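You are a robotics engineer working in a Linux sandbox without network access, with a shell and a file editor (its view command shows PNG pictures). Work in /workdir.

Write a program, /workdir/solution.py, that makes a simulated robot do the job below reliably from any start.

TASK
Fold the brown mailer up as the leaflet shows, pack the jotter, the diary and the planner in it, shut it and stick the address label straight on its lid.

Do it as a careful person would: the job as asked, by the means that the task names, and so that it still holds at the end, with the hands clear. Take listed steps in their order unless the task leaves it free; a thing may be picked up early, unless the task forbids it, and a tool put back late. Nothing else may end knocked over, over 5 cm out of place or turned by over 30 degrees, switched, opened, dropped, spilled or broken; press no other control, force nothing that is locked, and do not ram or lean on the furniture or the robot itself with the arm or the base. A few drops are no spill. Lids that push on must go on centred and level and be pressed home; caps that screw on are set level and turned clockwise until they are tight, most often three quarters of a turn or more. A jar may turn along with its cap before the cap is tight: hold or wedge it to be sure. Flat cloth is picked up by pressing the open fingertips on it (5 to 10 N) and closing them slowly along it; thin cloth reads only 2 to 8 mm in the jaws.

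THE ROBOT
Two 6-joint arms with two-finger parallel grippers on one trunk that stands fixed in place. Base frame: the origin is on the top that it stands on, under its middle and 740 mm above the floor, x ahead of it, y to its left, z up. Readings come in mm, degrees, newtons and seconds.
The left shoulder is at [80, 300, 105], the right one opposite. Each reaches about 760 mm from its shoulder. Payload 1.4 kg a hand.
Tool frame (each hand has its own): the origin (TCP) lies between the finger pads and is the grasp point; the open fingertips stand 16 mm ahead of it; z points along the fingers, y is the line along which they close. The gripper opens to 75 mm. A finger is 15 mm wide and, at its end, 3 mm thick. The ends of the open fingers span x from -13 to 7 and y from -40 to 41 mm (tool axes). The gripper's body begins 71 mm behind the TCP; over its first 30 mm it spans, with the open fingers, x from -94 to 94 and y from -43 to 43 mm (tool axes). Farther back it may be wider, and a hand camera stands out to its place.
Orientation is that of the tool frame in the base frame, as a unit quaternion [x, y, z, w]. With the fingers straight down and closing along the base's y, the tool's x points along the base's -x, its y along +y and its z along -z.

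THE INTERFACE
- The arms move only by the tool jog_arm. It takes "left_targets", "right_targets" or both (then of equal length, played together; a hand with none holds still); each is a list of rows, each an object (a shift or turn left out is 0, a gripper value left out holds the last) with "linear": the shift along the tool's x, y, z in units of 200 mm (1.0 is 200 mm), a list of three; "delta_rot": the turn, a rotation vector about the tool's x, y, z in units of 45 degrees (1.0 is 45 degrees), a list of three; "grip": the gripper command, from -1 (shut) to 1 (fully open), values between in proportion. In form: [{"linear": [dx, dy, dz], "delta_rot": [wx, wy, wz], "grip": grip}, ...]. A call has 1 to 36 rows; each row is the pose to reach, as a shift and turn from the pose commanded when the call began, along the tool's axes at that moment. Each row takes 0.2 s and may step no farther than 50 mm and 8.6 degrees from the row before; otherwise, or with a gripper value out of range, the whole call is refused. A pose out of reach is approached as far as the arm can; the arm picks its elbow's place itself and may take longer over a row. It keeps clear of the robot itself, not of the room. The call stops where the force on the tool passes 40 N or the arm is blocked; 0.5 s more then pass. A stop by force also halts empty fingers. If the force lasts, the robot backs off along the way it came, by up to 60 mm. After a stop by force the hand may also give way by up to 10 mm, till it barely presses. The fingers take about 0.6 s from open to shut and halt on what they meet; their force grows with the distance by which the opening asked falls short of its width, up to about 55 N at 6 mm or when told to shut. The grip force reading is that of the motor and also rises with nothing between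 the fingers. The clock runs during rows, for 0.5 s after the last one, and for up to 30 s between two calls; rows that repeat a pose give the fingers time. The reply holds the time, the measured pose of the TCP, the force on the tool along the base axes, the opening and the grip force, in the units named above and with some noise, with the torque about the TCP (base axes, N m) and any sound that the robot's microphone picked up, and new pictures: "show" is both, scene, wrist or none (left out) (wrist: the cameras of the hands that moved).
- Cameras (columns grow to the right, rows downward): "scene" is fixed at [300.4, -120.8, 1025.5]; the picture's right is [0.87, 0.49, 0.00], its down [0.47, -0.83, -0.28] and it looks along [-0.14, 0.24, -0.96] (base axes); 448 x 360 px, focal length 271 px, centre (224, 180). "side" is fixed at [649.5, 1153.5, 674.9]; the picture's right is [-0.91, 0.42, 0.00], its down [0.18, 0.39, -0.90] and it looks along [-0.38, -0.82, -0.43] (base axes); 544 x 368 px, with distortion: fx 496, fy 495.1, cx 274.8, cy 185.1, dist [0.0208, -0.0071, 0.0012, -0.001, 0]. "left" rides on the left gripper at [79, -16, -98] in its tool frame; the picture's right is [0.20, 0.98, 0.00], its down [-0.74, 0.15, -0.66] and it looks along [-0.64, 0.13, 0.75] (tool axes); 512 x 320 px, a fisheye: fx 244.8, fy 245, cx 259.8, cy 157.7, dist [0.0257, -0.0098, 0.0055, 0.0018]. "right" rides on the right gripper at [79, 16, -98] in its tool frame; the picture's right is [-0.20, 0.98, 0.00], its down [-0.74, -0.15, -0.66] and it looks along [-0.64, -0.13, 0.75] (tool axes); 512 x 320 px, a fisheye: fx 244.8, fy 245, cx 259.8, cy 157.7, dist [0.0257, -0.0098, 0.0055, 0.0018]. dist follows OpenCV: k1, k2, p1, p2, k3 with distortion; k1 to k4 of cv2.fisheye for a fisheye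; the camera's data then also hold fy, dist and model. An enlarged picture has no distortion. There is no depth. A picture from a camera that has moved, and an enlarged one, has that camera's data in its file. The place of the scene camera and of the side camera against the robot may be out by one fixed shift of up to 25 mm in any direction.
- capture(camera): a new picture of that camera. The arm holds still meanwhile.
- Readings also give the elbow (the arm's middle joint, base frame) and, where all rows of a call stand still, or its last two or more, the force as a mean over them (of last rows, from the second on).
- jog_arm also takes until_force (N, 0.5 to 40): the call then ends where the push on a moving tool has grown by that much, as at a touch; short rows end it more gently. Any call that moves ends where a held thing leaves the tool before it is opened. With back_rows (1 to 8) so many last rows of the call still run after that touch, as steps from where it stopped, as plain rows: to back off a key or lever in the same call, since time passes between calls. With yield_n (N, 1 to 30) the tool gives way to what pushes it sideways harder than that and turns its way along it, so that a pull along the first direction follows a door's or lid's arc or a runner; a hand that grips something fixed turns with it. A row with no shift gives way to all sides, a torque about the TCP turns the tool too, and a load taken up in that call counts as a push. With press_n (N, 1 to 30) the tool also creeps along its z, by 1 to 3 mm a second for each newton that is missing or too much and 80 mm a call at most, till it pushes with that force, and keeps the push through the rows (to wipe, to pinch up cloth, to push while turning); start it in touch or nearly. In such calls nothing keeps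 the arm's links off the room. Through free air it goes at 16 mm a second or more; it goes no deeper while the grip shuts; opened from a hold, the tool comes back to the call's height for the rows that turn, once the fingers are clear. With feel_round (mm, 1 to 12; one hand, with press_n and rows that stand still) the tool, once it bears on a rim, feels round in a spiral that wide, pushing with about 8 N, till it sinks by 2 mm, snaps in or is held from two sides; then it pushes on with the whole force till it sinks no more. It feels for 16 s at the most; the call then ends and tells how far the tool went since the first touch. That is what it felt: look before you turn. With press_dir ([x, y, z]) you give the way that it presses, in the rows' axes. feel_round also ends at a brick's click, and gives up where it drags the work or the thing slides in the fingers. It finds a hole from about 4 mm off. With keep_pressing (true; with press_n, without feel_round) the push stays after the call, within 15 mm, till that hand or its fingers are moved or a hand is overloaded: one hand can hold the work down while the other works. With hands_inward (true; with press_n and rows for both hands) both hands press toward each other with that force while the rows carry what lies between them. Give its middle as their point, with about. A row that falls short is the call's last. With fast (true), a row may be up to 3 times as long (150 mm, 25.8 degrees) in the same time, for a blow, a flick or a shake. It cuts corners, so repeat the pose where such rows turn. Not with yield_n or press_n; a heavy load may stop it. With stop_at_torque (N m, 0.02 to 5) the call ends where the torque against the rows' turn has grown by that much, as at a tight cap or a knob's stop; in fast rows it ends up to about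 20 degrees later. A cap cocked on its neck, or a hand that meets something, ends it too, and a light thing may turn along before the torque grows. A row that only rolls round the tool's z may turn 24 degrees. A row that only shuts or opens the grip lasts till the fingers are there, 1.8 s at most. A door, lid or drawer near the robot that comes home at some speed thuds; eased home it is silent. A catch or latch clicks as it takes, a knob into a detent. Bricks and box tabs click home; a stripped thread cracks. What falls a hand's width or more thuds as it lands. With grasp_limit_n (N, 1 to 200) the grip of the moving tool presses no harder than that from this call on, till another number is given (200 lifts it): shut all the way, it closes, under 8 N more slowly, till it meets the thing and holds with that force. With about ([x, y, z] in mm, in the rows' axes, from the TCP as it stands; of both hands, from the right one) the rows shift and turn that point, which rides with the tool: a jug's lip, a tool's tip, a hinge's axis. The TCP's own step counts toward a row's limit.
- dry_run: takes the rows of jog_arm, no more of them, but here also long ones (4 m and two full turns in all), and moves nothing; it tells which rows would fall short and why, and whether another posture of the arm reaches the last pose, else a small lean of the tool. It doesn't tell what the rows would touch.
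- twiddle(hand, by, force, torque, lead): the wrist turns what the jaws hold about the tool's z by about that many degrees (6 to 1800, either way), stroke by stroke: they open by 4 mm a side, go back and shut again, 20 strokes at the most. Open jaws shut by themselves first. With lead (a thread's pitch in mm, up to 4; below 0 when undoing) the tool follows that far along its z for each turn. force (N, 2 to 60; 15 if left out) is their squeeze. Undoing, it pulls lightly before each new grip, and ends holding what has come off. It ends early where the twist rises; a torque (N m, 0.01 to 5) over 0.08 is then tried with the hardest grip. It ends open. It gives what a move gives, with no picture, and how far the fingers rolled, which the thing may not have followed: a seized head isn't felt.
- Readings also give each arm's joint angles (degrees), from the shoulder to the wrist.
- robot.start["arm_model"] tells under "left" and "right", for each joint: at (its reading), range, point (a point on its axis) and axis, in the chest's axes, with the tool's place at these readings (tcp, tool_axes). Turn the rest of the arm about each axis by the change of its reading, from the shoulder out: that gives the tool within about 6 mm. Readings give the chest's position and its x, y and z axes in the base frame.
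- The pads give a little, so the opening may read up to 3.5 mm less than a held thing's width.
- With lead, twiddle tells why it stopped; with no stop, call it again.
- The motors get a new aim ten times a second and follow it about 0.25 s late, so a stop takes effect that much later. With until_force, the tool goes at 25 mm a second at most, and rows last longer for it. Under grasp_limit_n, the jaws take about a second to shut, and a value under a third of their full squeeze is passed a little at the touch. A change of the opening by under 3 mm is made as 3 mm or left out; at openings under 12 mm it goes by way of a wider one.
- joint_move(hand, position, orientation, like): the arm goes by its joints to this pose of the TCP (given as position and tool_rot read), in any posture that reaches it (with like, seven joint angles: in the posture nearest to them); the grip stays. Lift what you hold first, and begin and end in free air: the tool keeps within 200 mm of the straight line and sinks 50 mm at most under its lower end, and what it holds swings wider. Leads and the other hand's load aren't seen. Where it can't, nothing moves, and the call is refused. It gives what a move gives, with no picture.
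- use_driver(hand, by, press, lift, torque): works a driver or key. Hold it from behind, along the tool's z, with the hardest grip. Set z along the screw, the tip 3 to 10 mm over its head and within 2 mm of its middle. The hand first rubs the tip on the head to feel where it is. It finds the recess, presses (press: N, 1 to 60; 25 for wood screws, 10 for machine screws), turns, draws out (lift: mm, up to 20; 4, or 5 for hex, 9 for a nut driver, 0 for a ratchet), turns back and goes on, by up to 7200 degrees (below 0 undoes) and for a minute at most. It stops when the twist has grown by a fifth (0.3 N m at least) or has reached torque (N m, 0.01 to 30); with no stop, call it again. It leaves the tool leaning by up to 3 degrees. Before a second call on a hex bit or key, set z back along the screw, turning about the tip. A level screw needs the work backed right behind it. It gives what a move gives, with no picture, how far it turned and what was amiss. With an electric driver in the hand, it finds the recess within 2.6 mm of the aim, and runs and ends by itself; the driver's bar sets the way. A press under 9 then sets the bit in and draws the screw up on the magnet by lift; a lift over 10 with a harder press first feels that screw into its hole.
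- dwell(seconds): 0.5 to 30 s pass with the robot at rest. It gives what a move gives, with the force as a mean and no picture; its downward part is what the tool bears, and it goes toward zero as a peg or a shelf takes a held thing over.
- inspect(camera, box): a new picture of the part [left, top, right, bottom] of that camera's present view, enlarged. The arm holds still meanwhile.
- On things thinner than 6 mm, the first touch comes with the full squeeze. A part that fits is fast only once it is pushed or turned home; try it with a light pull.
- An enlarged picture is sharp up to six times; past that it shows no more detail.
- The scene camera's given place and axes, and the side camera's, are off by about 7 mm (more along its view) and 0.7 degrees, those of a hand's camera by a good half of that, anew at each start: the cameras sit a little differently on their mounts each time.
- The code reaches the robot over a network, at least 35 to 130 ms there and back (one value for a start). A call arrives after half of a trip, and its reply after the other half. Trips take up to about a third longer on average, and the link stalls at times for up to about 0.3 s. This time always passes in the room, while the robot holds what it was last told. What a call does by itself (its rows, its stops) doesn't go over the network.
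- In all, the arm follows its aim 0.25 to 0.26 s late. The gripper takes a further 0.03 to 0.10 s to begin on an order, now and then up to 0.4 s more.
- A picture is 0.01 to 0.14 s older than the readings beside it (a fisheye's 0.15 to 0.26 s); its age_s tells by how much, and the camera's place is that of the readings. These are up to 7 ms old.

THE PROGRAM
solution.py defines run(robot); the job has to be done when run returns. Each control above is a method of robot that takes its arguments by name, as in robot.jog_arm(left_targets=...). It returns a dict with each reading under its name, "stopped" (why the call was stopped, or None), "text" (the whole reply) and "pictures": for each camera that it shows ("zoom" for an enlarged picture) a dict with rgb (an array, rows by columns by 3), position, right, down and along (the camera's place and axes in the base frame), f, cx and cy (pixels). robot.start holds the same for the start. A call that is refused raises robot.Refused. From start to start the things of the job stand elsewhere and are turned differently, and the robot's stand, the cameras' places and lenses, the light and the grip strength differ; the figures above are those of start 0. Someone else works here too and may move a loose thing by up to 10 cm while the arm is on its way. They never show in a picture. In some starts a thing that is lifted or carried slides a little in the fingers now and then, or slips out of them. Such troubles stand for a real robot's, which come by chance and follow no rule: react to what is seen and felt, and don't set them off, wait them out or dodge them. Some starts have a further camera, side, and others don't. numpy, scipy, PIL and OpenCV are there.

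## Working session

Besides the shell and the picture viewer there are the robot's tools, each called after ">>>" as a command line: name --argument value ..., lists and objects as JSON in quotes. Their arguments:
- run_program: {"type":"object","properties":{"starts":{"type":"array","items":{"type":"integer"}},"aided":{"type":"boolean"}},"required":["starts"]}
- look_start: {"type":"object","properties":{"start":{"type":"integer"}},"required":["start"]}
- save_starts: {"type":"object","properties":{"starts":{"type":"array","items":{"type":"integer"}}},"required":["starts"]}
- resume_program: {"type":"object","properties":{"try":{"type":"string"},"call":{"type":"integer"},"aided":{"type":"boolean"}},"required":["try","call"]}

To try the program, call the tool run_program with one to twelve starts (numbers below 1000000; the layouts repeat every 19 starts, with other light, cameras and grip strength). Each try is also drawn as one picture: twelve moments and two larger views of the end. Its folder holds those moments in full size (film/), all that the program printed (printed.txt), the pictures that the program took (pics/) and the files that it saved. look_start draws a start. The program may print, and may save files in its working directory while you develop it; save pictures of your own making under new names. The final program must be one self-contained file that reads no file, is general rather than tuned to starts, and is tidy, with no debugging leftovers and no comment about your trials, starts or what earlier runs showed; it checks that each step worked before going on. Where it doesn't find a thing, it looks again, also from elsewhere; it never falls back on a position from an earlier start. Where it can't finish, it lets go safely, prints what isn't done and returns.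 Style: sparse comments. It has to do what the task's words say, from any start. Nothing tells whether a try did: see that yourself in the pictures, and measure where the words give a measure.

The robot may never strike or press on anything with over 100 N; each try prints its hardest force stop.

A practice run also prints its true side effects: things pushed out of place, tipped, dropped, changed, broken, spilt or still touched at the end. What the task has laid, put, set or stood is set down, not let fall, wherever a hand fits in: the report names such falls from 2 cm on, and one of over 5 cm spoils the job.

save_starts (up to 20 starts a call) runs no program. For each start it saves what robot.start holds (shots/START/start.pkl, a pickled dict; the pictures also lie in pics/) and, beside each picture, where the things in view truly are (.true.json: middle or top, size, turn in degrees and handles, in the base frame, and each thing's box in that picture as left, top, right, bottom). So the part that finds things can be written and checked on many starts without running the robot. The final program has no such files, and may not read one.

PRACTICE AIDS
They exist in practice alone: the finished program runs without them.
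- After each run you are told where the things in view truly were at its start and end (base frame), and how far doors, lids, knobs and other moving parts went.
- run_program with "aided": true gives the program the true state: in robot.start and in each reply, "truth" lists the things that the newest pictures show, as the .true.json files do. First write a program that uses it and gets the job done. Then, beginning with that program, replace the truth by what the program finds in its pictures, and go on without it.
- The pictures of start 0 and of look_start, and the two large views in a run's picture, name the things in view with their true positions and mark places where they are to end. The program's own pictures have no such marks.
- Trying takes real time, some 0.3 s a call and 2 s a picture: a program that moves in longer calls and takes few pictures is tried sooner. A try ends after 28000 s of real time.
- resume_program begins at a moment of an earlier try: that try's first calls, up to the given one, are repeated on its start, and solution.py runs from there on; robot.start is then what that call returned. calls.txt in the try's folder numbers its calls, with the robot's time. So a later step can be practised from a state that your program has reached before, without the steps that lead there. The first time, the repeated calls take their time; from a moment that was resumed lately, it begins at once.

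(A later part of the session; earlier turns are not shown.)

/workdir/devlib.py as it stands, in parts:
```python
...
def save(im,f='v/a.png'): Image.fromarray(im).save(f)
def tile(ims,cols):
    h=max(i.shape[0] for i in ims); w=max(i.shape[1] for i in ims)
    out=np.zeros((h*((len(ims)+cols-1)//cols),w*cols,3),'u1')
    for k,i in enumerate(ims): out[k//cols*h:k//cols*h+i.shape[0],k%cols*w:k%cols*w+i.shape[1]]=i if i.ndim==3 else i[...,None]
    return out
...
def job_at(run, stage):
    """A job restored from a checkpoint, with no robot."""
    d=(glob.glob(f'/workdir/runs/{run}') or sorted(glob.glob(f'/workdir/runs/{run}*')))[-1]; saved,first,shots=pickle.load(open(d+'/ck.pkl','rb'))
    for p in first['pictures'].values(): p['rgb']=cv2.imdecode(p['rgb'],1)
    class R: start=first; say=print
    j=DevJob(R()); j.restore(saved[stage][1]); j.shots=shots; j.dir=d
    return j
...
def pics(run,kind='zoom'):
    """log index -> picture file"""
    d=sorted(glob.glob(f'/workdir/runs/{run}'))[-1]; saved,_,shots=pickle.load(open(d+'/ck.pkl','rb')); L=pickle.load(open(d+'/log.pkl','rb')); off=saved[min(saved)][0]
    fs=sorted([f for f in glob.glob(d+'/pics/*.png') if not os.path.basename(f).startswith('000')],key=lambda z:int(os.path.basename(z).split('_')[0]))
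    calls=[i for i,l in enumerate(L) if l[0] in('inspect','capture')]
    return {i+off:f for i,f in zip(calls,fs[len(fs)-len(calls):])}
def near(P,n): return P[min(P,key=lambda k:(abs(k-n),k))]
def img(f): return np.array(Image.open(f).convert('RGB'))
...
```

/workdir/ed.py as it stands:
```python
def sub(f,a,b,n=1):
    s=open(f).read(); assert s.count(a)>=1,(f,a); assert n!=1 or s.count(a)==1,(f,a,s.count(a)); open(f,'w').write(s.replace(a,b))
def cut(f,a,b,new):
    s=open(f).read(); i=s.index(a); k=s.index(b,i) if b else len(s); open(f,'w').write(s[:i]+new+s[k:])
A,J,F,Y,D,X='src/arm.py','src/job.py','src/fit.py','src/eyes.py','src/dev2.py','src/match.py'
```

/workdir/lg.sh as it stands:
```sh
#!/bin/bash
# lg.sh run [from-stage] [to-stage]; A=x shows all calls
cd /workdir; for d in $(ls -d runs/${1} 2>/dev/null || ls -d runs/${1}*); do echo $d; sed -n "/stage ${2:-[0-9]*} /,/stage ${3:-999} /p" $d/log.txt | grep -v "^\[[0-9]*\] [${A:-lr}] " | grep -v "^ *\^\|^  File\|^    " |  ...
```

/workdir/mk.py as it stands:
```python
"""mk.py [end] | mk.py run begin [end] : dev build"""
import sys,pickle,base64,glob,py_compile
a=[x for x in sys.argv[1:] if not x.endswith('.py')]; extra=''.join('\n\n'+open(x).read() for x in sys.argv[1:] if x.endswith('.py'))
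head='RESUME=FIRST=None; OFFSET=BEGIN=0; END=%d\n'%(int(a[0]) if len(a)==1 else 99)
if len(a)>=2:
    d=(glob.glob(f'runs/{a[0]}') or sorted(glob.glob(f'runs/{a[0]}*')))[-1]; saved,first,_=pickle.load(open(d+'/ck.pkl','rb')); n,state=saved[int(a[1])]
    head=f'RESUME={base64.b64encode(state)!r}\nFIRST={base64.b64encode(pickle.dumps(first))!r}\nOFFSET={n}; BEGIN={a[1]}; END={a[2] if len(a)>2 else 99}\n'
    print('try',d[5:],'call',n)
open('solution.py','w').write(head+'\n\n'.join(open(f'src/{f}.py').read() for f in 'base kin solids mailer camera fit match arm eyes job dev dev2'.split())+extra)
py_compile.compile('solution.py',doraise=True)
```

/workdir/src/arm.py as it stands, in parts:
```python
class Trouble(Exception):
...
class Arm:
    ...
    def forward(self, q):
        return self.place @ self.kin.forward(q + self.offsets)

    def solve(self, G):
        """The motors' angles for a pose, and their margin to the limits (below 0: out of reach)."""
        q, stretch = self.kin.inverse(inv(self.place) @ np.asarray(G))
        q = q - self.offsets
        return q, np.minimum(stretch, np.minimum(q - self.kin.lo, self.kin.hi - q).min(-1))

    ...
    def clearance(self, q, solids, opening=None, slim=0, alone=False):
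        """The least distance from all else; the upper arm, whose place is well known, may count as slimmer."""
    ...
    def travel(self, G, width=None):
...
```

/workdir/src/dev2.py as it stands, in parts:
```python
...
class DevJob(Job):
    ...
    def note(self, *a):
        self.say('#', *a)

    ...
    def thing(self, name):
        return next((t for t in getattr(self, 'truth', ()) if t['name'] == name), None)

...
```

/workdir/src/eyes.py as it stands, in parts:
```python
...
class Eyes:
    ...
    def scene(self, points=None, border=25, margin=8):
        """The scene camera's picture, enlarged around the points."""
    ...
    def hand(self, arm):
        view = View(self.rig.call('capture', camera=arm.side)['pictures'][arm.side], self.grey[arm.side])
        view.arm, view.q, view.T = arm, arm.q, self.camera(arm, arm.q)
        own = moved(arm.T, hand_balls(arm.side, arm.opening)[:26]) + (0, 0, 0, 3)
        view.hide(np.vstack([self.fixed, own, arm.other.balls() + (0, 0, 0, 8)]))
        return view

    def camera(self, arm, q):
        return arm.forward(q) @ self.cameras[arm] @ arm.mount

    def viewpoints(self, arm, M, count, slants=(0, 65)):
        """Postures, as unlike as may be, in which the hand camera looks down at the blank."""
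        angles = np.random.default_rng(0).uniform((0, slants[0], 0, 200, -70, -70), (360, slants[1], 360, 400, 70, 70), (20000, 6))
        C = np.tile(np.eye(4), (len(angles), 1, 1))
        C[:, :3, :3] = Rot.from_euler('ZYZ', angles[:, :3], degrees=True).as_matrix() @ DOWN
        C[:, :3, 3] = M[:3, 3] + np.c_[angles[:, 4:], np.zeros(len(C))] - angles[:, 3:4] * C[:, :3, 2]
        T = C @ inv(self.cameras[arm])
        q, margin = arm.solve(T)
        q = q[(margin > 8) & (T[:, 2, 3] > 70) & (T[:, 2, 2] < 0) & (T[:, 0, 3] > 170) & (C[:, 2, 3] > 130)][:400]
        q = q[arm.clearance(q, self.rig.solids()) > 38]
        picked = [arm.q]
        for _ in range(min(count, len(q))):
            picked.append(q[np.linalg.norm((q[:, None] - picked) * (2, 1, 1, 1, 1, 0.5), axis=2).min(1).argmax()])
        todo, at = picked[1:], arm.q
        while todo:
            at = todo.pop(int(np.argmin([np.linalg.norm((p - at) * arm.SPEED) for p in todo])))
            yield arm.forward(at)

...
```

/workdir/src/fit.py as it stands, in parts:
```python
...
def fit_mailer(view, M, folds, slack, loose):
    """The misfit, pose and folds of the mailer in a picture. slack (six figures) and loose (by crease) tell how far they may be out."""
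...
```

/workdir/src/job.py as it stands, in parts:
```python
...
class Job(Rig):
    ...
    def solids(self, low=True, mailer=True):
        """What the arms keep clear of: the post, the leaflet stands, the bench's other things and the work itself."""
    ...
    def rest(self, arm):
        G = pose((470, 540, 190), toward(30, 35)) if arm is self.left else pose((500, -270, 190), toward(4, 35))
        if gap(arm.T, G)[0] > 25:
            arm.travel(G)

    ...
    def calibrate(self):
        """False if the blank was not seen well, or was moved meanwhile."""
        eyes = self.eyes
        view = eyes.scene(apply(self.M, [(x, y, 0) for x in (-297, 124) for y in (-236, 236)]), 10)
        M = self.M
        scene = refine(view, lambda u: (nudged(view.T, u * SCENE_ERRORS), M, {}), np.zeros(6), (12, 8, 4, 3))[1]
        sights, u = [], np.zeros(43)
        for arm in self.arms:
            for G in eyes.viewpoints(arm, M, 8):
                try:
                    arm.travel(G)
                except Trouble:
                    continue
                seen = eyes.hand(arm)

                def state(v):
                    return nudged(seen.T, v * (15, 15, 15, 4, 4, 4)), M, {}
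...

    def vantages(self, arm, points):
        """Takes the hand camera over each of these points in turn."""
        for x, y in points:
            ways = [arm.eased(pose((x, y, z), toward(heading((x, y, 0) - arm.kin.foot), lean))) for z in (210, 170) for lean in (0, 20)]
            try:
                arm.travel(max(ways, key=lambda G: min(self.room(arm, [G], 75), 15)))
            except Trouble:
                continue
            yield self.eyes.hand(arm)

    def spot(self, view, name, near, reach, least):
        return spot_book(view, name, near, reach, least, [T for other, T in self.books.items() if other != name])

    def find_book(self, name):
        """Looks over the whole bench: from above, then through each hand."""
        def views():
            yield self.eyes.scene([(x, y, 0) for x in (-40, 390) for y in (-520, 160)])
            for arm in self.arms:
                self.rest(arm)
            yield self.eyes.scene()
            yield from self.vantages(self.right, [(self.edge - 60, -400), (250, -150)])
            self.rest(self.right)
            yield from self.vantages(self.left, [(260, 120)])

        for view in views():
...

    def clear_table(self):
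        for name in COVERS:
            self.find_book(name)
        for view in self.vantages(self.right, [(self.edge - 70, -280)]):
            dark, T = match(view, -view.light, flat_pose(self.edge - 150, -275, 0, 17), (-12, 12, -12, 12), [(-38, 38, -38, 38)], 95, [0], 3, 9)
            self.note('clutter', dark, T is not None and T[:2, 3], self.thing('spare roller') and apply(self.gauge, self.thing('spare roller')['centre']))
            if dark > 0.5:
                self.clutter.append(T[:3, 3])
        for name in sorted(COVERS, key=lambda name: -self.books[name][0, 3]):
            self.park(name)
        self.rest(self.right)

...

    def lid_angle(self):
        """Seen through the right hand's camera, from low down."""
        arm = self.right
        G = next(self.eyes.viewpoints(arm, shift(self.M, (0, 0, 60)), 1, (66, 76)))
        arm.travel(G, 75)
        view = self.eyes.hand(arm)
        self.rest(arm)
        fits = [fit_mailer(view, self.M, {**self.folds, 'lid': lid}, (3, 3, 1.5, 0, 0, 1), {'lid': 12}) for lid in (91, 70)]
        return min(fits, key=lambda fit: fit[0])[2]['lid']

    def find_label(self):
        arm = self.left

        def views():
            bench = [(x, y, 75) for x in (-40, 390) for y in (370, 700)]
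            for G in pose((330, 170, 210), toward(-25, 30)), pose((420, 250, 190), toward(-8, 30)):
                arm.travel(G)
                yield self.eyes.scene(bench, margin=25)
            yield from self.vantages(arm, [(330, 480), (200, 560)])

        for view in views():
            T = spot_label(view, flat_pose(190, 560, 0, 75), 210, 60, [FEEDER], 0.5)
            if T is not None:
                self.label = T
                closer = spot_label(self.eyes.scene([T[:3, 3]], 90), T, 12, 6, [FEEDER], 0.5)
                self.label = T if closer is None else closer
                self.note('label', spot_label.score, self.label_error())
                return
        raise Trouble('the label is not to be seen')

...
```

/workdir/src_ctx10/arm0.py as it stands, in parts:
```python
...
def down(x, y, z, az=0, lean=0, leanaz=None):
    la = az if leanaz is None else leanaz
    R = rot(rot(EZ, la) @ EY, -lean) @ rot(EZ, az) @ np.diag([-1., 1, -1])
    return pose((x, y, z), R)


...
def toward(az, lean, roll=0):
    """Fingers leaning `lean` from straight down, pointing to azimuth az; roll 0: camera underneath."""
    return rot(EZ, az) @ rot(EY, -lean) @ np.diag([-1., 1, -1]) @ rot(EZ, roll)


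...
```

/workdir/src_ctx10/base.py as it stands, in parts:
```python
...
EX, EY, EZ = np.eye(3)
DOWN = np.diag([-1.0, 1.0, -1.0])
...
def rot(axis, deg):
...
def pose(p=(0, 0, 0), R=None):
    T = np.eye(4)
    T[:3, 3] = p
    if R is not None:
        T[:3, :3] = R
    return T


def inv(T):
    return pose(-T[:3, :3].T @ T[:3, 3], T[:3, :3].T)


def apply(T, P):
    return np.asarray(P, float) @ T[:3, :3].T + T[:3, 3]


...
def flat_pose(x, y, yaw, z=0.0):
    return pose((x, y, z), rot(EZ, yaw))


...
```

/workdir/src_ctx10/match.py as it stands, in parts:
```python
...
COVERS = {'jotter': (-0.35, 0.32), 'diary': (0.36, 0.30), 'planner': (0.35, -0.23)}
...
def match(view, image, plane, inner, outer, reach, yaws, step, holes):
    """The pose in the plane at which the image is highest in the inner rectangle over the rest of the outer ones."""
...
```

>>> run_program --starts '[4,2,15]' --aided true

```text
start 4: the program ran to its end; ended at 200 s after 88 calls; force stops 0; side effects: none; picture: runs/078_start4/film.png
truly, at the start (base frame, mm): brown mailer middle [182.0, 125.0, 2.0], turned 100.0 degrees; jotter middle [239.0, -173.0, 8.0], turned 91.0 degrees; brown mailer inside top [178.0, 124.0, 3.0], turned 100.0 degrees; diary middle [135.0, -195.0, 8.0], turned 86.0 degrees; planner middle [5.0, -100.0, 8.0], turned 99.0 degrees; address label middle [235.0, 454.0, 75.0], turned 83.0 degrees; brown mailer right front ear middle [249.0, 260.0, 2.0], turned to -0.0 degrees (shut 90.0, open 0.0); spare roller middle [208.0, -350.0, 17.0], turned 90.0 degrees; brown mailer front wall middle [271.0, 141.0, 2.0], turned to 0.0 degrees (shut 90.0, open 0.0); brown mailer right outer wall middle [158.0, 254.0, 2.0], turned to -0.0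 degrees (shut 90.0, open 0.0); brown mailer right wall top middle [152.0, 289.0, 2.0], turned to 0.0 degrees (shut 90.0, open 0.0); label feeder middle [192.0, 460.0, 38.0], turned 83.0 degrees; brown mailer left inner wall middle [217.0, -74.0, 2.0], turned to 0.0 degrees (shut 90.0, open 0.0); brown mailer left front ear middle [292.0, 21.0, 2.0], turned to -0.0 degrees (shut 90.0, open 0.0); nylon spacer middle [148.0, -500.0, 122.0], turned 90.0 degrees; rubber roller middle [148.0, -500.0, 145.0], turned 90.0 degrees
truly, at the end (base frame, mm): brown mailer middle [182.0, 125.0, 2.0], turned 100.0 degrees; jotter middle [298.0, -239.0, 8.0], turned 0.0 degrees; brown mailer inside top [178.0, 124.0, 3.0], turned 100.0 degrees; diary middle [298.0, -331.0, 8.0], turned -180.0 degrees; planner middle [296.0, -426.0, 8.0], turned 180.0 degrees; address label middle [235.0, 454.0, 75.0], turned 83.0 degrees; label feeder middle [192.0, 460.0, 38.0], turned 83.0 degrees; spare roller middle [208.0, -350.0, 17.0], turned 90.0 degrees; brown mailer left inner wall middle [217.0, -74.0, 2.0], turned to 0.0 degrees (shut 90.0, open 0.0); brown mailer right front ear middle [249.0, 260.0, 2.0], turned to -0.0 degrees (shut 90.0, open 0.0); brown mailer left front ear middle [292.0, 21.0, 2.0], turned to -0.0 degrees (shut 90.0, open 0.0); spindle nut middle [148.0, -500.0, 191.0], turned 90.0 degrees; bronze bush middle [148.0, -500.0, 178.0], turned 90.0 degrees; steel collar middle [148.0, -500.0, 167.0], turned 90.0 degrees; rubber roller middle [148.0, -500.0, 145.0], turned 90.0 degrees; brown mailer left wall top middle [211.0, -40.0, 2.0], turned to 0.0 degrees (shut 90.0, open 0.0)
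truly, parts that move: brown mailer right front ear turns from 90 (shut) to 0 (open) degrees: -0 at the start, -0 to -0 on the way, -0 at the end; brown mailer front wall turns from 90 (shut) to 0 (open) degrees: 0 at the start, 0 to 0 on the way, 0 at the end; brown mailer right outer wall turns from 90 (shut) to 0 (open) degrees: -0 at the start, -0 to -0 on the way, -0 at the end; brown mailer right wall top turns from 90 (shut) to 0 (open) degrees: 0 at the start, 0 to 0 on the way, 0 at the end; brown mailer left inner wall turns from 90 (shut) to 0 (open) degrees: 0 at the start, 0 to 0 on the way, 0 at the end; brown mailer left front ear turns from 90 (shut) to 0 (open) degrees: -0 at the start, -0 to -0 on the way, -0 at the end; brown mailer left outer wall turns from 90 (shut) to 0 (open) degrees: -0 at the start, -0 to -0 on the way, -0 at the end; brown mailer left wall top turns from 90 (shut) to 0 (open) degrees: 0 at the start, 0 to 0 on the way, 0 at the end

start 2: the program ran to its end; ended at 190 s after 84 calls; force stops 0; side effects: none; picture: runs/078_start2/film.png
truly, at the start (base frame, mm): brown mailer middle [249.0, 128.0, 2.0], turned 118.0 degrees; jotter middle [296.0, -147.0, 8.0], turned 74.0 degrees; brown mailer inside top [246.0, 127.0, 3.0], turned 118.0 degrees; diary middle [179.0, -147.0, 8.0], turned 99.0 degrees; planner middle [71.0, -163.0, 8.0], turned 81.0 degrees; address label middle [236.0, 465.0, 75.0], turned 100.0 degrees; brown mailer right front ear middle [272.0, 278.0, 2.0], turned to -0.0 degrees (shut 90.0, open 0.0); brown mailer front wall middle [330.0, 171.0, 2.0], turned to 0.0 degrees (shut 90.0, open 0.0); spare roller middle [258.0, -350.0, 17.0], turned 90.0 degrees; brown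 mailer right outer wall middle [188.0, 244.0, 2.0], turned to -0.0 degrees (shut 90.0, open 0.0); brown mailer right wall top middle [171.0, 276.0, 2.0], turned to 0.0 degrees (shut 90.0, open 0.0); brown mailer left front ear middle [385.0, 63.0, 2.0], turned to -0.0 degrees (shut 90.0, open 0.0); brown mailer right inner wall middle [155.0, 307.0, 2.0], turned to 0.0 degrees (shut 90.0, open 0.0); label feeder middle [194.0, 458.0, 38.0], turned 100.0 degrees; brown mailer left inner wall middle [343.0, -50.0, 2.0], turned to 0.0 degrees (shut 90.0, open 0.0); rubber roller middle [198.0, -500.0, 145.0], turned 90.0 degrees
truly, at the end (base frame, mm): brown mailer middle [249.0, 128.0, 2.0], turned 118.0 degrees; jotter middle [347.0, -238.0, 8.0], turned 180.0 degrees; brown mailer inside top [246.0, 127.0, 3.0], turned 118.0 degrees; diary middle [345.0, -334.0, 8.0], turned -1.0 degrees; planner middle [343.0, -428.0, 8.0], turned -1.0 degrees; address label middle [236.0, 465.0, 75.0], turned 100.0 degrees; spare roller middle [258.0, -350.0, 17.0], turned 90.0 degrees; label feeder middle [194.0, 458.0, 38.0], turned 100.0 degrees; brown mailer left inner wall middle [343.0, -50.0, 2.0], turned to 0.0 degrees (shut 90.0, open 0.0); brown mailer left wall top middle [327.0, -19.0, 2.0], turned to 0.0 degrees (shut 90.0, open 0.0); brown mailer right front ear middle [272.0, 278.0, 2.0], turned to -0.0 degrees (shut 90.0, open 0.0); spindle nut middle [198.0, -500.0, 191.0], turned 90.0 degrees; bronze bush middle [198.0, -500.0, 178.0], turned 90.0 degrees; steel collar middle [198.0, -500.0, 167.0], turned 90.0 degrees; rubber roller middle [198.0, -500.0, 145.0], turned 90.0 degrees; nylon spacer middle [198.0, -500.0, 122.0], turned 90.0 degrees
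truly, parts that move: brown mailer right front ear turns from 90 (shut) to 0 (open) degrees: -0 at the start, -0 to -0 on the way, -0 at the end; brown mailer front wall turns from 90 (shut) to 0 (open) degrees: 0 at the start, 0 to 0 on the way, 0 at the end; brown mailer right outer wall turns from 90 (shut) to 0 (open) degrees: -0 at the start, -0 to -0 on the way, -0 at the end; brown mailer right wall top turns from 90 (shut) to 0 (open) degrees: 0 at the start, 0 to 0 on the way, 0 at the end; brown mailer left front ear turns from 90 (shut) to 0 (open) degrees: -0 at the start, -0 to -0 on the way, -0 at the end; brown mailer right inner wall turns from 90 (shut) to 0 (open) degrees: 0 at the start, 0 to 0 on the way, 0 at the end; brown mailer left inner wall turns from 90 (shut) to 0 (open) degrees: 0 at the start, 0 to 0 on the way, 0 at the end; brown mailer left wall top turns from 90 (shut) to 0 (open) degrees: 0 at the start, 0 to 0 on the way, 0 at the end

start 15: the program ran to its end; ended at 181 s after 76 calls; force stops 0; side effects: none; picture: runs/078_start15/film.png
truly, at the start (base frame, mm): brown mailer middle [234.0, 311.0, 2.0], turned 71.0 degrees; jotter middle [272.0, -33.0, 8.0], turned 70.0 degrees; brown mailer inside top [230.0, 312.0, 3.0], turned 71.0 degrees; diary middle [130.0, -33.0, 8.0], turned 72.0 degrees; planner middle [22.0, 116.0, 8.0], turned 82.0 degrees; address label middle [121.0, 635.0, 75.0], turned 101.0 degrees; brown mailer front wall middle [320.0, 282.0, 2.0], turned to 0.0 degrees (shut 90.0, open 0.0); brown mailer right front ear middle [358.0, 397.0, 2.0], turned to -0.0 degrees (shut 90.0, open 0.0); brown mailer left front ear middle [280.0, 167.0, 2.0], turned to -0.0 degrees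 (shut 90.0, open 0.0); brown mailer right outer wall middle [276.0, 435.0, 2.0], turned to -0.0 degrees (shut 90.0, open 0.0); brown mailer right wall top middle [287.0, 469.0, 2.0], turned to 0.0 degrees (shut 90.0, open 0.0); spare roller middle [208.0, -200.0, 17.0], turned 90.0 degrees; rubber roller middle [148.0, -350.0, 145.0], turned 90.0 degrees; worn roller middle [148.0, -350.0, 99.0], turned 90.0 degrees; brown mailer right inner wall middle [299.0, 502.0, 2.0], turned to 0.0 degrees (shut 90.0, open 0.0); brown mailer left outer wall middle [192.0, 187.0, 2.0], turned to -0.0 degrees (shut 90.0, open 0.0)
truly, at the end (base frame, mm): brown mailer middle [234.0, 311.0, 2.0], turned 71.0 degrees; jotter middle [297.0, -228.0, 8.0], turned 0.0 degrees; brown mailer inside top [230.0, 312.0, 3.0], turned 71.0 degrees; diary middle [296.0, -325.0, 8.0], turned 179.0 degrees; planner middle [298.0, -422.0, 8.0], turned -180.0 degrees; address label middle [121.0, 635.0, 75.0], turned 101.0 degrees; brown mailer right inner wall middle [299.0, 502.0, 2.0], turned to 0.0 degrees (shut 90.0, open 0.0); brown mailer right front ear middle [358.0, 397.0, 2.0], turned to -0.0 degrees (shut 90.0, open 0.0); brown mailer right wall top middle [287.0, 469.0, 2.0], turned to 0.0 degrees (shut 90.0, open 0.0); brown mailer right outer wall middle [276.0, 435.0, 2.0], turned to -0.0 degrees (shut 90.0, open 0.0); brown mailer right back ear middle [187.0, 455.0, 2.0], turned to 0.0 degrees (shut 90.0, open 0.0); brown mailer front wall middle [320.0, 282.0, 2.0], turned to 0.0 degrees (shut 90.0, open 0.0); spare roller middle [208.0, -200.0, 17.0], turned 90.0 degrees; rubber roller middle [148.0, -350.0, 145.0], turned 90.0 degrees; worn roller middle [148.0, -350.0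, 99.0], turned 90.0 degrees; rubber roller middle [148.0, -350.0, 53.0], turned 90.0 degrees
truly, parts that move: brown mailer front wall turns from 90 (shut) to 0 (open) degrees: 0 at the start, 0 to 0 on the way, 0 at the end; brown mailer right front ear turns from 90 (shut) to 0 (open) degrees: -0 at the start, -0 to -0 on the way, -0 at the end; brown mailer left front ear turns from 90 (shut) to 0 (open) degrees: -0 at the start, -0 to -0 on the way, -0 at the end; brown mailer right outer wall turns from 90 (shut) to 0 (open) degrees: -0 at the start, -0 to -0 on the way, -0 at the end; brown mailer right wall top turns from 90 (shut) to 0 (open) degrees: 0 at the start, 0 to 0 on the way, 0 at the end; brown mailer right inner wall turns from 90 (shut) to 0 (open) degrees: 0 at the start, 0 to 0 on the way, 0 at the end; brown mailer left outer wall turns from 90 (shut) to 0 (open) degrees: -0 at the start, -0 to -0 on the way, -0 at the end; brown mailer right back ear turns from 90 (shut) to 0 (open) degrees: 0 at the start, 0 to 0 on the way, 0 at the end
```

```bash
cd /workdir; W=130 ./lg.sh 078 1 | grep -v "find \|stage"; python3 mk.py
```

```text
runs/078_start15
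[43] clutter 0.09 [289.0, -227.0] [206.7, -196.4, 17.0]
[45] sight jotter 0.82 [-1.0, 0.0] (-2,-1,0) -0
[55] sight diary 0.88 [-1.5, 0.0] (-2,1,0) -0
[66] sight planner 0.88 [0.0, 1.5] (-0,0,0) -0
runs/078_start2
[46] clutter 0.11 [313.0, -371.0] [253.5, -339.2, 17.0]
[48] sight jotter 0.80 [-0.0, -2.5] (-0,-5,0) -0
[59] sight diary 0.86 [-1.5, 3.0] (-2,0,0) 1
[75] sight planner 0.82 [-8.0, -2.5] (-1,-3,0) 1
runs/078_start4
[50] clutter 0.16 [293.0, -200.0] [211.1, -342.7, 17.0]
[53] sight jotter 0.80 [-1.5, 6.5] (-2,5,0) 1
[64] sight diary 0.87 [-2.5, 1.5] (-2,2,0) -0
[80] sight planner 0.82 [-1.5, -0.0] (-0,-0,0) -0
```

```bash
cd /workdir && cat > t_x.py <<'E'
from devlib import *
ims=[]
for r,n in (('078_start15',43),('078_start2',46),('078_start4',50)):
    f=near(pics(r),n); print(f); ims.append(img(f))
save(tile(ims,2))
E
python3 t_x.py
```

```text
/workdir/runs/078_start15/pics/057_right.png
/workdir/runs/078_start2/pics/059_right.png
/workdir/runs/078_start4/pics/064_right.png
```

View /workdir/v/a.png

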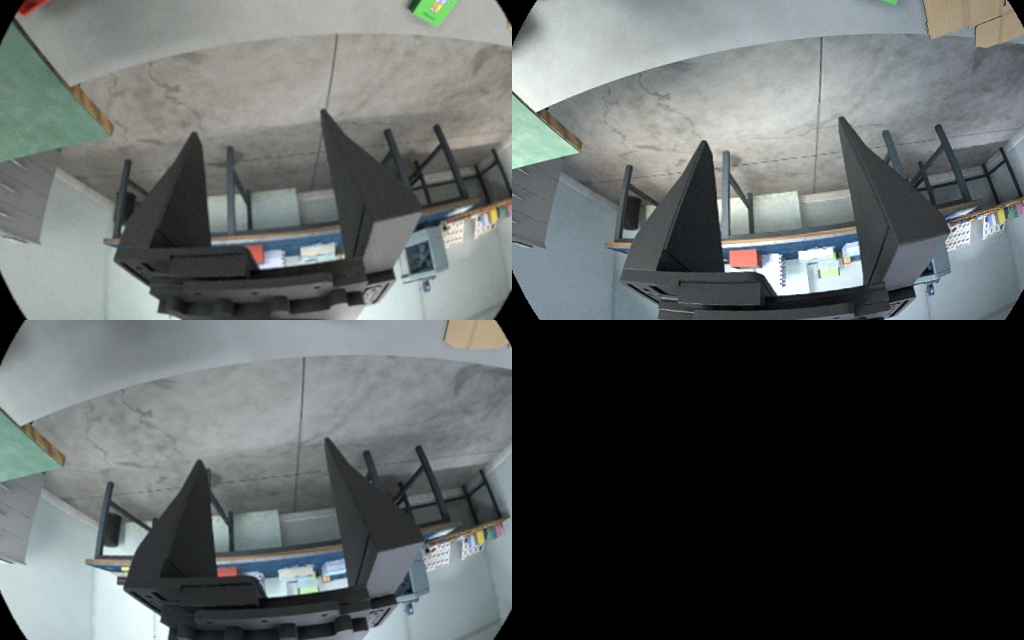

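```bash
cd /workdir && python3 - <<'E'
from ed import *
cut(Y,"    def viewpoints(","        picked = [arm.q]",'''    def postures(self, arm, point, slants, scatter, above):
        """Free postures in which the hand camera sees the point, so many degrees above the picture's middle."""
        angles = np.random.default_rng(0).uniform((0, slants[0], 0, 200, -scatter, -scatter), (360, slants[1], 360, 400, scatter, scatter), (20000, 6))
        C = np.tile(np.eye(4), (len(angles), 1, 1))
        C[:, :3, :3] = Rot.from_euler('ZYZ', angles[:, :3], degrees=True).as_matrix() @ DOWN
        C[:, :3, 3] = point + np.c_[angles[:, 4:], np.zeros(len(C))] - angles[:, 3:4] * C[:, :3, 2]
        T = C @ pose(R=rot(EX, -above)) @ inv(self.cameras[arm])
        q, margin = arm.solve(T)
        q = q[(margin > 8) & (T[:, 2, 3] > 70) & (T[:, 2, 2] < 0) & (T[:, 0, 3] > 170) & (C[:, 2, 3] > 130)][:400]
        return q[arm.clearance(q, self.rig.solids()) > 38] if len(q) else q

    def peer(self, arm, points, slants=(0, 40)):
        """The hand camera's pictures of these places."""
        for point in points:
            for q in sorted(self.postures(arm, point, slants, 10, 15), key=lambda q: np.linalg.norm((q - arm.q) * arm.SPEED))[:3]:
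                try:
                    arm.travel(arm.forward(q), 75)
                except Trouble:
                    continue
                yield self.hand(arm)
                break

    def viewpoints(self, arm, point, count):
        """Poses, as unlike as may be, from which the hand camera looks down at the blank."""
        q = self.postures(arm, point, (0, 65), 70, 0)
''')
sub(J,"eyes.viewpoints(arm, M, 8)","eyes.viewpoints(arm, M[:3, 3], 8)")
cut(J,"    def vantages(","    def spot(","")
sub(J,"""            yield from self.vantages(self.right, [(self.edge - 60, -400), (250, -150)])
            self.rest(self.right)
            yield from self.vantages(self.left, [(260, 120)])
""","""            yield from self.eyes.peer(self.right, [(self.edge - 60, -380, 0), (200, -200, 0), (70, -130, 0)], (0, 55))
            self.rest(self.right)
            yield from self.eyes.peer(self.left, [(260, 100, 0), (70, 120, 0)], (0, 55))
""")
sub(J,"self.vantages(self.right, [(self.edge - 70, -280)])","self.eyes.peer(self.right, [(self.edge - 150, -275, 0)])")
sub(J,"self.vantages(arm, [(330, 480), (200, 560)])","self.eyes.peer(arm, [(250, 500, 75), (120, 580, 75)], (0, 55))")
cut(J,"    def lid_angle(self):","    def find_label",'''    def lid_angle(self):
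        """Seen through the right hand's camera, from low down."""
        views = list(self.eyes.peer(self.right, [self.M[:3, 3] + (0, 0, 60)], (66, 76)))
        self.rest(self.right)
        fits = [fit_mailer(view, self.M, {**self.folds, 'lid': lid}, (3, 3, 1.5, 0, 0, 1), {'lid': 12}) for view in views for lid in (91, 70)]
        if not fits:
            raise Trouble('the lid is not to be seen')
        return min(fits, key=lambda fit: fit[0])[2]['lid']

''')
E
cat > t_x.py <<'E'
from devlib import *
import time
for r in ('078_start15','078_start2','078_start4'):
    j=job_at(r,1)
    for arm,pts,sl in ((j.right,[(j.edge-150,-275,0)],(0,40)),(j.right,[(j.edge - 60, -380, 0), (200, -200, 0), (70, -130, 0)],(0,55)),(j.left,[(260, 100, 0), (70, 120, 0),(250, 500, 75), (120, 580, 75)],(0,55))):
        for p in pts:
            t=time.time(); q=j.eyes.postures(arm,p,sl,10,15)
            if len(q): q0=min(q,key=lambda q: np.linalg.norm((q - arm.q) * arm.SPEED)); print(r,arm.side,p,len(q),q0,j.eyes.camera(arm,q0)[:3,3],round(time.time()-t,1))
            else: print(r,p,'none')
j=job_at('077_start7',27); arm=j.right; q=j.eyes.postures(arm,j.M[:3,3]+(0,0,60),(66,76),10,15); q0=min(q,key=lambda q: np.linalg.norm((q - arm.q) * arm.SPEED)); print(len(q),q0,j.eyes.camera(arm,q0)[:3,3])
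E
python3 t_x.py
```

```text
078_start15 (np.float64(193.0), -275, 0) none
078_start15 (np.float64(283.0), -380, 0) none
078_start15 right (200, -200, 0) 2 [ 29.2 -26.8 122.7  77.6  88.6  63.4] [ 110.5 -131.2  237.7] 0.1
078_start15 (70, -130, 0) none
078_start15 left (260, 100, 0) 319 [  3.   24.9 102.9  76.8  44.3   6.4] [268.3 216.5 205.8] 0.1
078_start15 (70, 120, 0) none
078_start15 left (250, 500, 75) 294 [-49.1  -2.6  95.6  76.1  85.3  13.6] [211.2 389.4 256.6] 0.1
078_start15 left (120, 580, 75) 5 [-57.9 -18.7 107.7  74.4 110.8  92.8] [271.6 470.8 243.6] 0.0
078_start2 right (np.float64(241.0), -275, 0) 7 [ 15.5   2.3 111.1  77.6  97.5   4.1] [ 179.1 -241.4  204.5] 0.1
078_start2 right (np.float64(331.0), -380, 0) 21 [ 13.7   2.4 104.2  79.8 117.3  -9.6] [ 206.8 -291.4  237.4] 0.1
078_start2 right (200, -200, 0) 33 [ 25.9   0.9 114.9  78.7  86.8   8.6] [ 146.6 -205.2  206. ] 0.1
078_start2 (70, -130, 0) none
078_start2 left (260, 100, 0) 321 [ 9.4 21.8 99.4 77.5 50.4 16.4] [267.2 199.  226.1] 0.1
078_start2 (70, 120, 0) none
078_start2 left (250, 500, 75) 298 [-50.7   2.3  91.3  78.4  88.2  33.7] [250.9 412.6 263.4] 0.1
078_start2 left (120, 580, 75) 8 [-52.2 -10.   98.9  79.5 115.9  71.3] [261.2 436.5 234.5] 0.0
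078_start4 (np.float64(197.0), -275, 0) none
078_start4 (np.float64(287.0), -380, 0) none
078_start4 right (200, -200, 0) 6 [ 23.8 -23.6 126.4  74.5  86.4  56.8] [ 116.2 -133.   213. ] 0.1
078_start4 (70, -130, 0) none
078_start4 left (260, 100, 0) 319 [  8.6  21.4 101.2  78.2  51.   19.8] [271.6 193.5 223.9] 0.1
078_start4 (70, 120, 0) none
078_start4 left (250, 500, 75) 296 [-24.9   5.9  93.6  79.7 113.7  13.9] [231.9 373.1 237.2] 0.1
078_start4 left (120, 580, 75) 9 [-54.5  -8.5  99.2  78.4 114.7  73.2] [262.3 443.7 233.7] 0.0
192 [ 27.2  13.9  84.5  71.9  44.4 -70.4] [ 353.5 -174.6  182.3]
```

```bash
cd /workdir && python3 - <<'E'
from ed import *
cut(Y,"    def postures(","        q, margin = arm.solve(T)",'''    def postures(self, arm, point, slants, scatter, above=(0, 0), aside=0):
        """Free postures in which the hand camera sees the point, so many degrees off the picture's middle."""
        random = np.random.default_rng(0)
        angles = random.uniform((0, slants[0], 0, 200, -scatter, -scatter), (360, slants[1], 360, 400, scatter, scatter), (20000, 6))
        C = np.tile(np.eye(4), (len(angles), 1, 1))
        C[:, :3, :3] = Rot.from_euler('ZYZ', angles[:, :3], degrees=True).as_matrix() @ DOWN
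        C[:, :3, 3] = point + np.c_[angles[:, 4:], np.zeros(len(C))] - angles[:, 3:4] * C[:, :3, 2]
        off = random.uniform((-aside, above[0]), (aside, above[1]), (len(C), 2))
        C[:, :3, :3] = C[:, :3, :3] @ Rot.from_euler('YX', -off, degrees=True).as_matrix()
        T = C @ inv(self.cameras[arm])
''')
sub(Y,"def peer(self, arm, points, slants=(0, 40)):","def peer(self, arm, points, slants=(0, 55), aside=45):")
sub(Y,"self.postures(arm, point, slants, 10, 15)","self.postures(arm, point, slants, 0, (12, 22), aside)")
sub(Y,"self.postures(arm, point, (0, 65), 70, 0)","self.postures(arm, point, (0, 65), 70)")
sub(J,"(70, -130, 0)], (0, 55))","(70, -130, 0)])")
sub(J,"(70, 120, 0)], (0, 55))","(70, 120, 0)])")
sub(J,"(120, 580, 75)], (0, 55))","(120, 580, 75)])")
sub(J,"(0, 0, 60)], (66, 76)))","(0, 0, 60)], (66, 76), 10))")
cut(J,"        for view in self.eyes.peer(self.right, [(self.edge - 150, -275, 0)]):","        for name in sorted(COVERS","        self.find_clutter()\n")
sub(J,"    def clear_table(self):",'''    def find_clutter(self):
        """Something small and dark may stand where the books are carried."""
        middle = flat_pose(self.edge - 150, -275, 0, 17)
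        for G in pose((290, 30, 170), toward(55, 25)), pose((440, -450, 250), toward(-20, 45)):
            with suppress(Trouble):
                self.right.travel(G)
            view = self.eyes.scene([middle[:3, 3]], 150, 15)
            dark, T = match(view, -view.light, middle, (-12, 12, -12, 12), [(-36, 36, -36, 36)], 90, [0], 3, 9)
            self.note('clutter', dark, T is not None and T[:2, 3], self.thing('spare roller') and apply(self.gauge, self.thing('spare roller')['centre']))
            if dark > 0.5:
                return self.clutter.append(T[:3, 3])

    def clear_table(self):''')
E
sed -i 's/j.eyes.postures(arm,p,sl,10,15)/j.eyes.postures(arm,p,sl,0,(12,22),45)/; s/(66,76),10,15/(66,76),0,(12,22),10/' t_x.py; cat >> t_x.py <<'E'
for r in ('078_start15','078_start2','078_start4'):
    j=job_at(r,1)
    for G in pose((290, 30, 170), toward(55, 25)), pose((440, -450, 250), toward(-20, 45)): print(why(j,j.right,G))
E
python3 t_x.py | cut -c1-140; python3 mk.py 2
```

```text
078_start15 right (np.float64(193.0), -275, 0) 21 [ 21.  -27.6 120.8  59.2  84.3  56.6] [ 161.2 -130.9  249.4] 0.1
078_start15 right (np.float64(283.0), -380, 0) 16 [   5.4  -25.9  120.4   52.1   99.3 -109.6] [ 308.1 -404.5  299.5] 0.1
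078_start15 right (200, -200, 0) 31 [ -2.  -29.6 102.   75.8  60.9  64.1] [ 173.4 -167.7  386.4] 0.1
078_start15 right (70, -130, 0) 21 [54.8 22.  76.9 77.4 82.5 79.7] [165.5  84.  247.4] 0.1
078_start15 left (260, 100, 0) 332 [-4.  25.  76.2 68.6 36.5 56.9] [408.7 197.5 321.3] 0.1
078_start15 left (70, 120, 0) 223 [-11.9  11.1 107.9  75.2  55.4  76.6] [375.7 219.7 235.3] 0.1
078_start15 left (250, 500, 75) 358 [-31.8   6.3  83.1  78.9  87.2  19.7] [274.7 356.8 269.8] 0.1
078_start15 left (120, 580, 75) 299 [-65.2  12.8  80.5  75.1  80.6   7.8] [204.2 491.5 249.1] 0.1
078_start2 right (np.float64(241.0), -275, 0) 106 [ 5.6  6.1 97.3 61.7 80.6 61.7] [ 328.4 -134.5  235.7] 0.1
078_start2 right (np.float64(331.0), -380, 0) 124 [ 1.4  7.4 97.7 71.9 80.  -5.5] [ 246.  -268.9  211.7] 0.1
078_start2 right (200, -200, 0) 154 [14.2  2.9 92.5 76.9 60.7 43.6] [ 234.  -119.8  304. ] 0.1
078_start2 right (70, -130, 0) 100 [ 2.1  2.3 99.8 75.1 53.8 66.5] [ 297.3 -139.7  311.9] 0.1
078_start2 left (260, 100, 0) 332 [-1.7 23.4 77.7 65.  39.1 60.1] [403.8 200.5 318.1] 0.1
078_start2 left (70, 120, 0) 245 [10.9 22.9 91.9 78.  31.6 43. ] [326.8 154.8 289.8] 0.1
078_start2 left (250, 500, 75) 354 [-34.5  15.1  62.7  78.7  79.   36.2] [342.6 390.7 319. ] 0.1
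078_start2 left (120, 580, 75) 319 [-57.8  16.5  79.8  79.2  83.3   2.9] [206.  488.5 245. ] 0.1
078_start4 right (np.float64(197.0), -275, 0) 32 [ 19.3 -21.9 100.3  76.7  94.4  71.9] [ 198.1 -110.8  311.6] 0.1
078_start4 right (np.float64(287.0), -380, 0) 18 [ -6.7 -22.3 108.4  64.8 100.7 -91.8] [ 240.3 -450.7  326.4] 0.1
078_start4 right (200, -200, 0) 40 [ -3.4 -21.2 101.7  70.8  71.1  69.3] [ 241.8 -160.   352.6] 0.1
078_start4 right (70, -130, 0) 26 [ 21.5 -23.4 115.1  73.   81.2 -67.1] [ 223.1 -335.2  238.1] 0.1
078_start4 left (260, 100, 0) 329 [-6.8 20.9 89.9 78.3 37.3 55.5] [379.7 225.4 300.5] 0.1
078_start4 left (70, 120, 0) 236 [10.2 22.7 93.4 79.4 32.2 45.8] [332.3 150.9 287.1] 0.1
078_start4 left (250, 500, 75) 350 [-36.1  16.4  62.3  79.5  77.7  39.3] [349.5 393.  318.7] 0.1
078_start4 left (120, 580, 75) 329 [-59.1  18.6  79.1  79.8  82.3   6. ] [212.8 489.7 242.7] 0.1
204 [ 18.7   6.2  87.5  71.6  44.4 -49.6] [ 304.  -220.3  216.5]
(27, [('tall', 31), ('low', 102), ('table', 137), ('pole', 146)])
(38, [('tall', 5), ('low', 105), ('table', 140), ('rear', 176)])
(26, [('tall', 48), ('low', 103), ('table', 138), ('pole', 149)])
(37, [('tall', 50), ('low', 105), ('table', 140), ('rear', 177)])
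(25, [('tall', 30), ('low', 103), ('table', 138), ('pole', 148)])
(36, [('tall', 8), ('low', 105), ('table', 140), ('rear', 177)])
```

```bash
cd /workdir && python3 - <<'E'
from ed import *
cut(J,"        for G in pose((290, 30, 170), toward(55, 25)), pose(","            dark, T = match",'''
        def views():
            self.right.travel(pose((290, 30, 170), toward(55, 25)))
            yield self.eyes.scene([middle[:3, 3]], 150, 15)
            yield from self.eyes.peer(self.right, [middle[:3, 3]])

        for view in views():
''')
E
python3 mk.py
```

```text
(no output)
```

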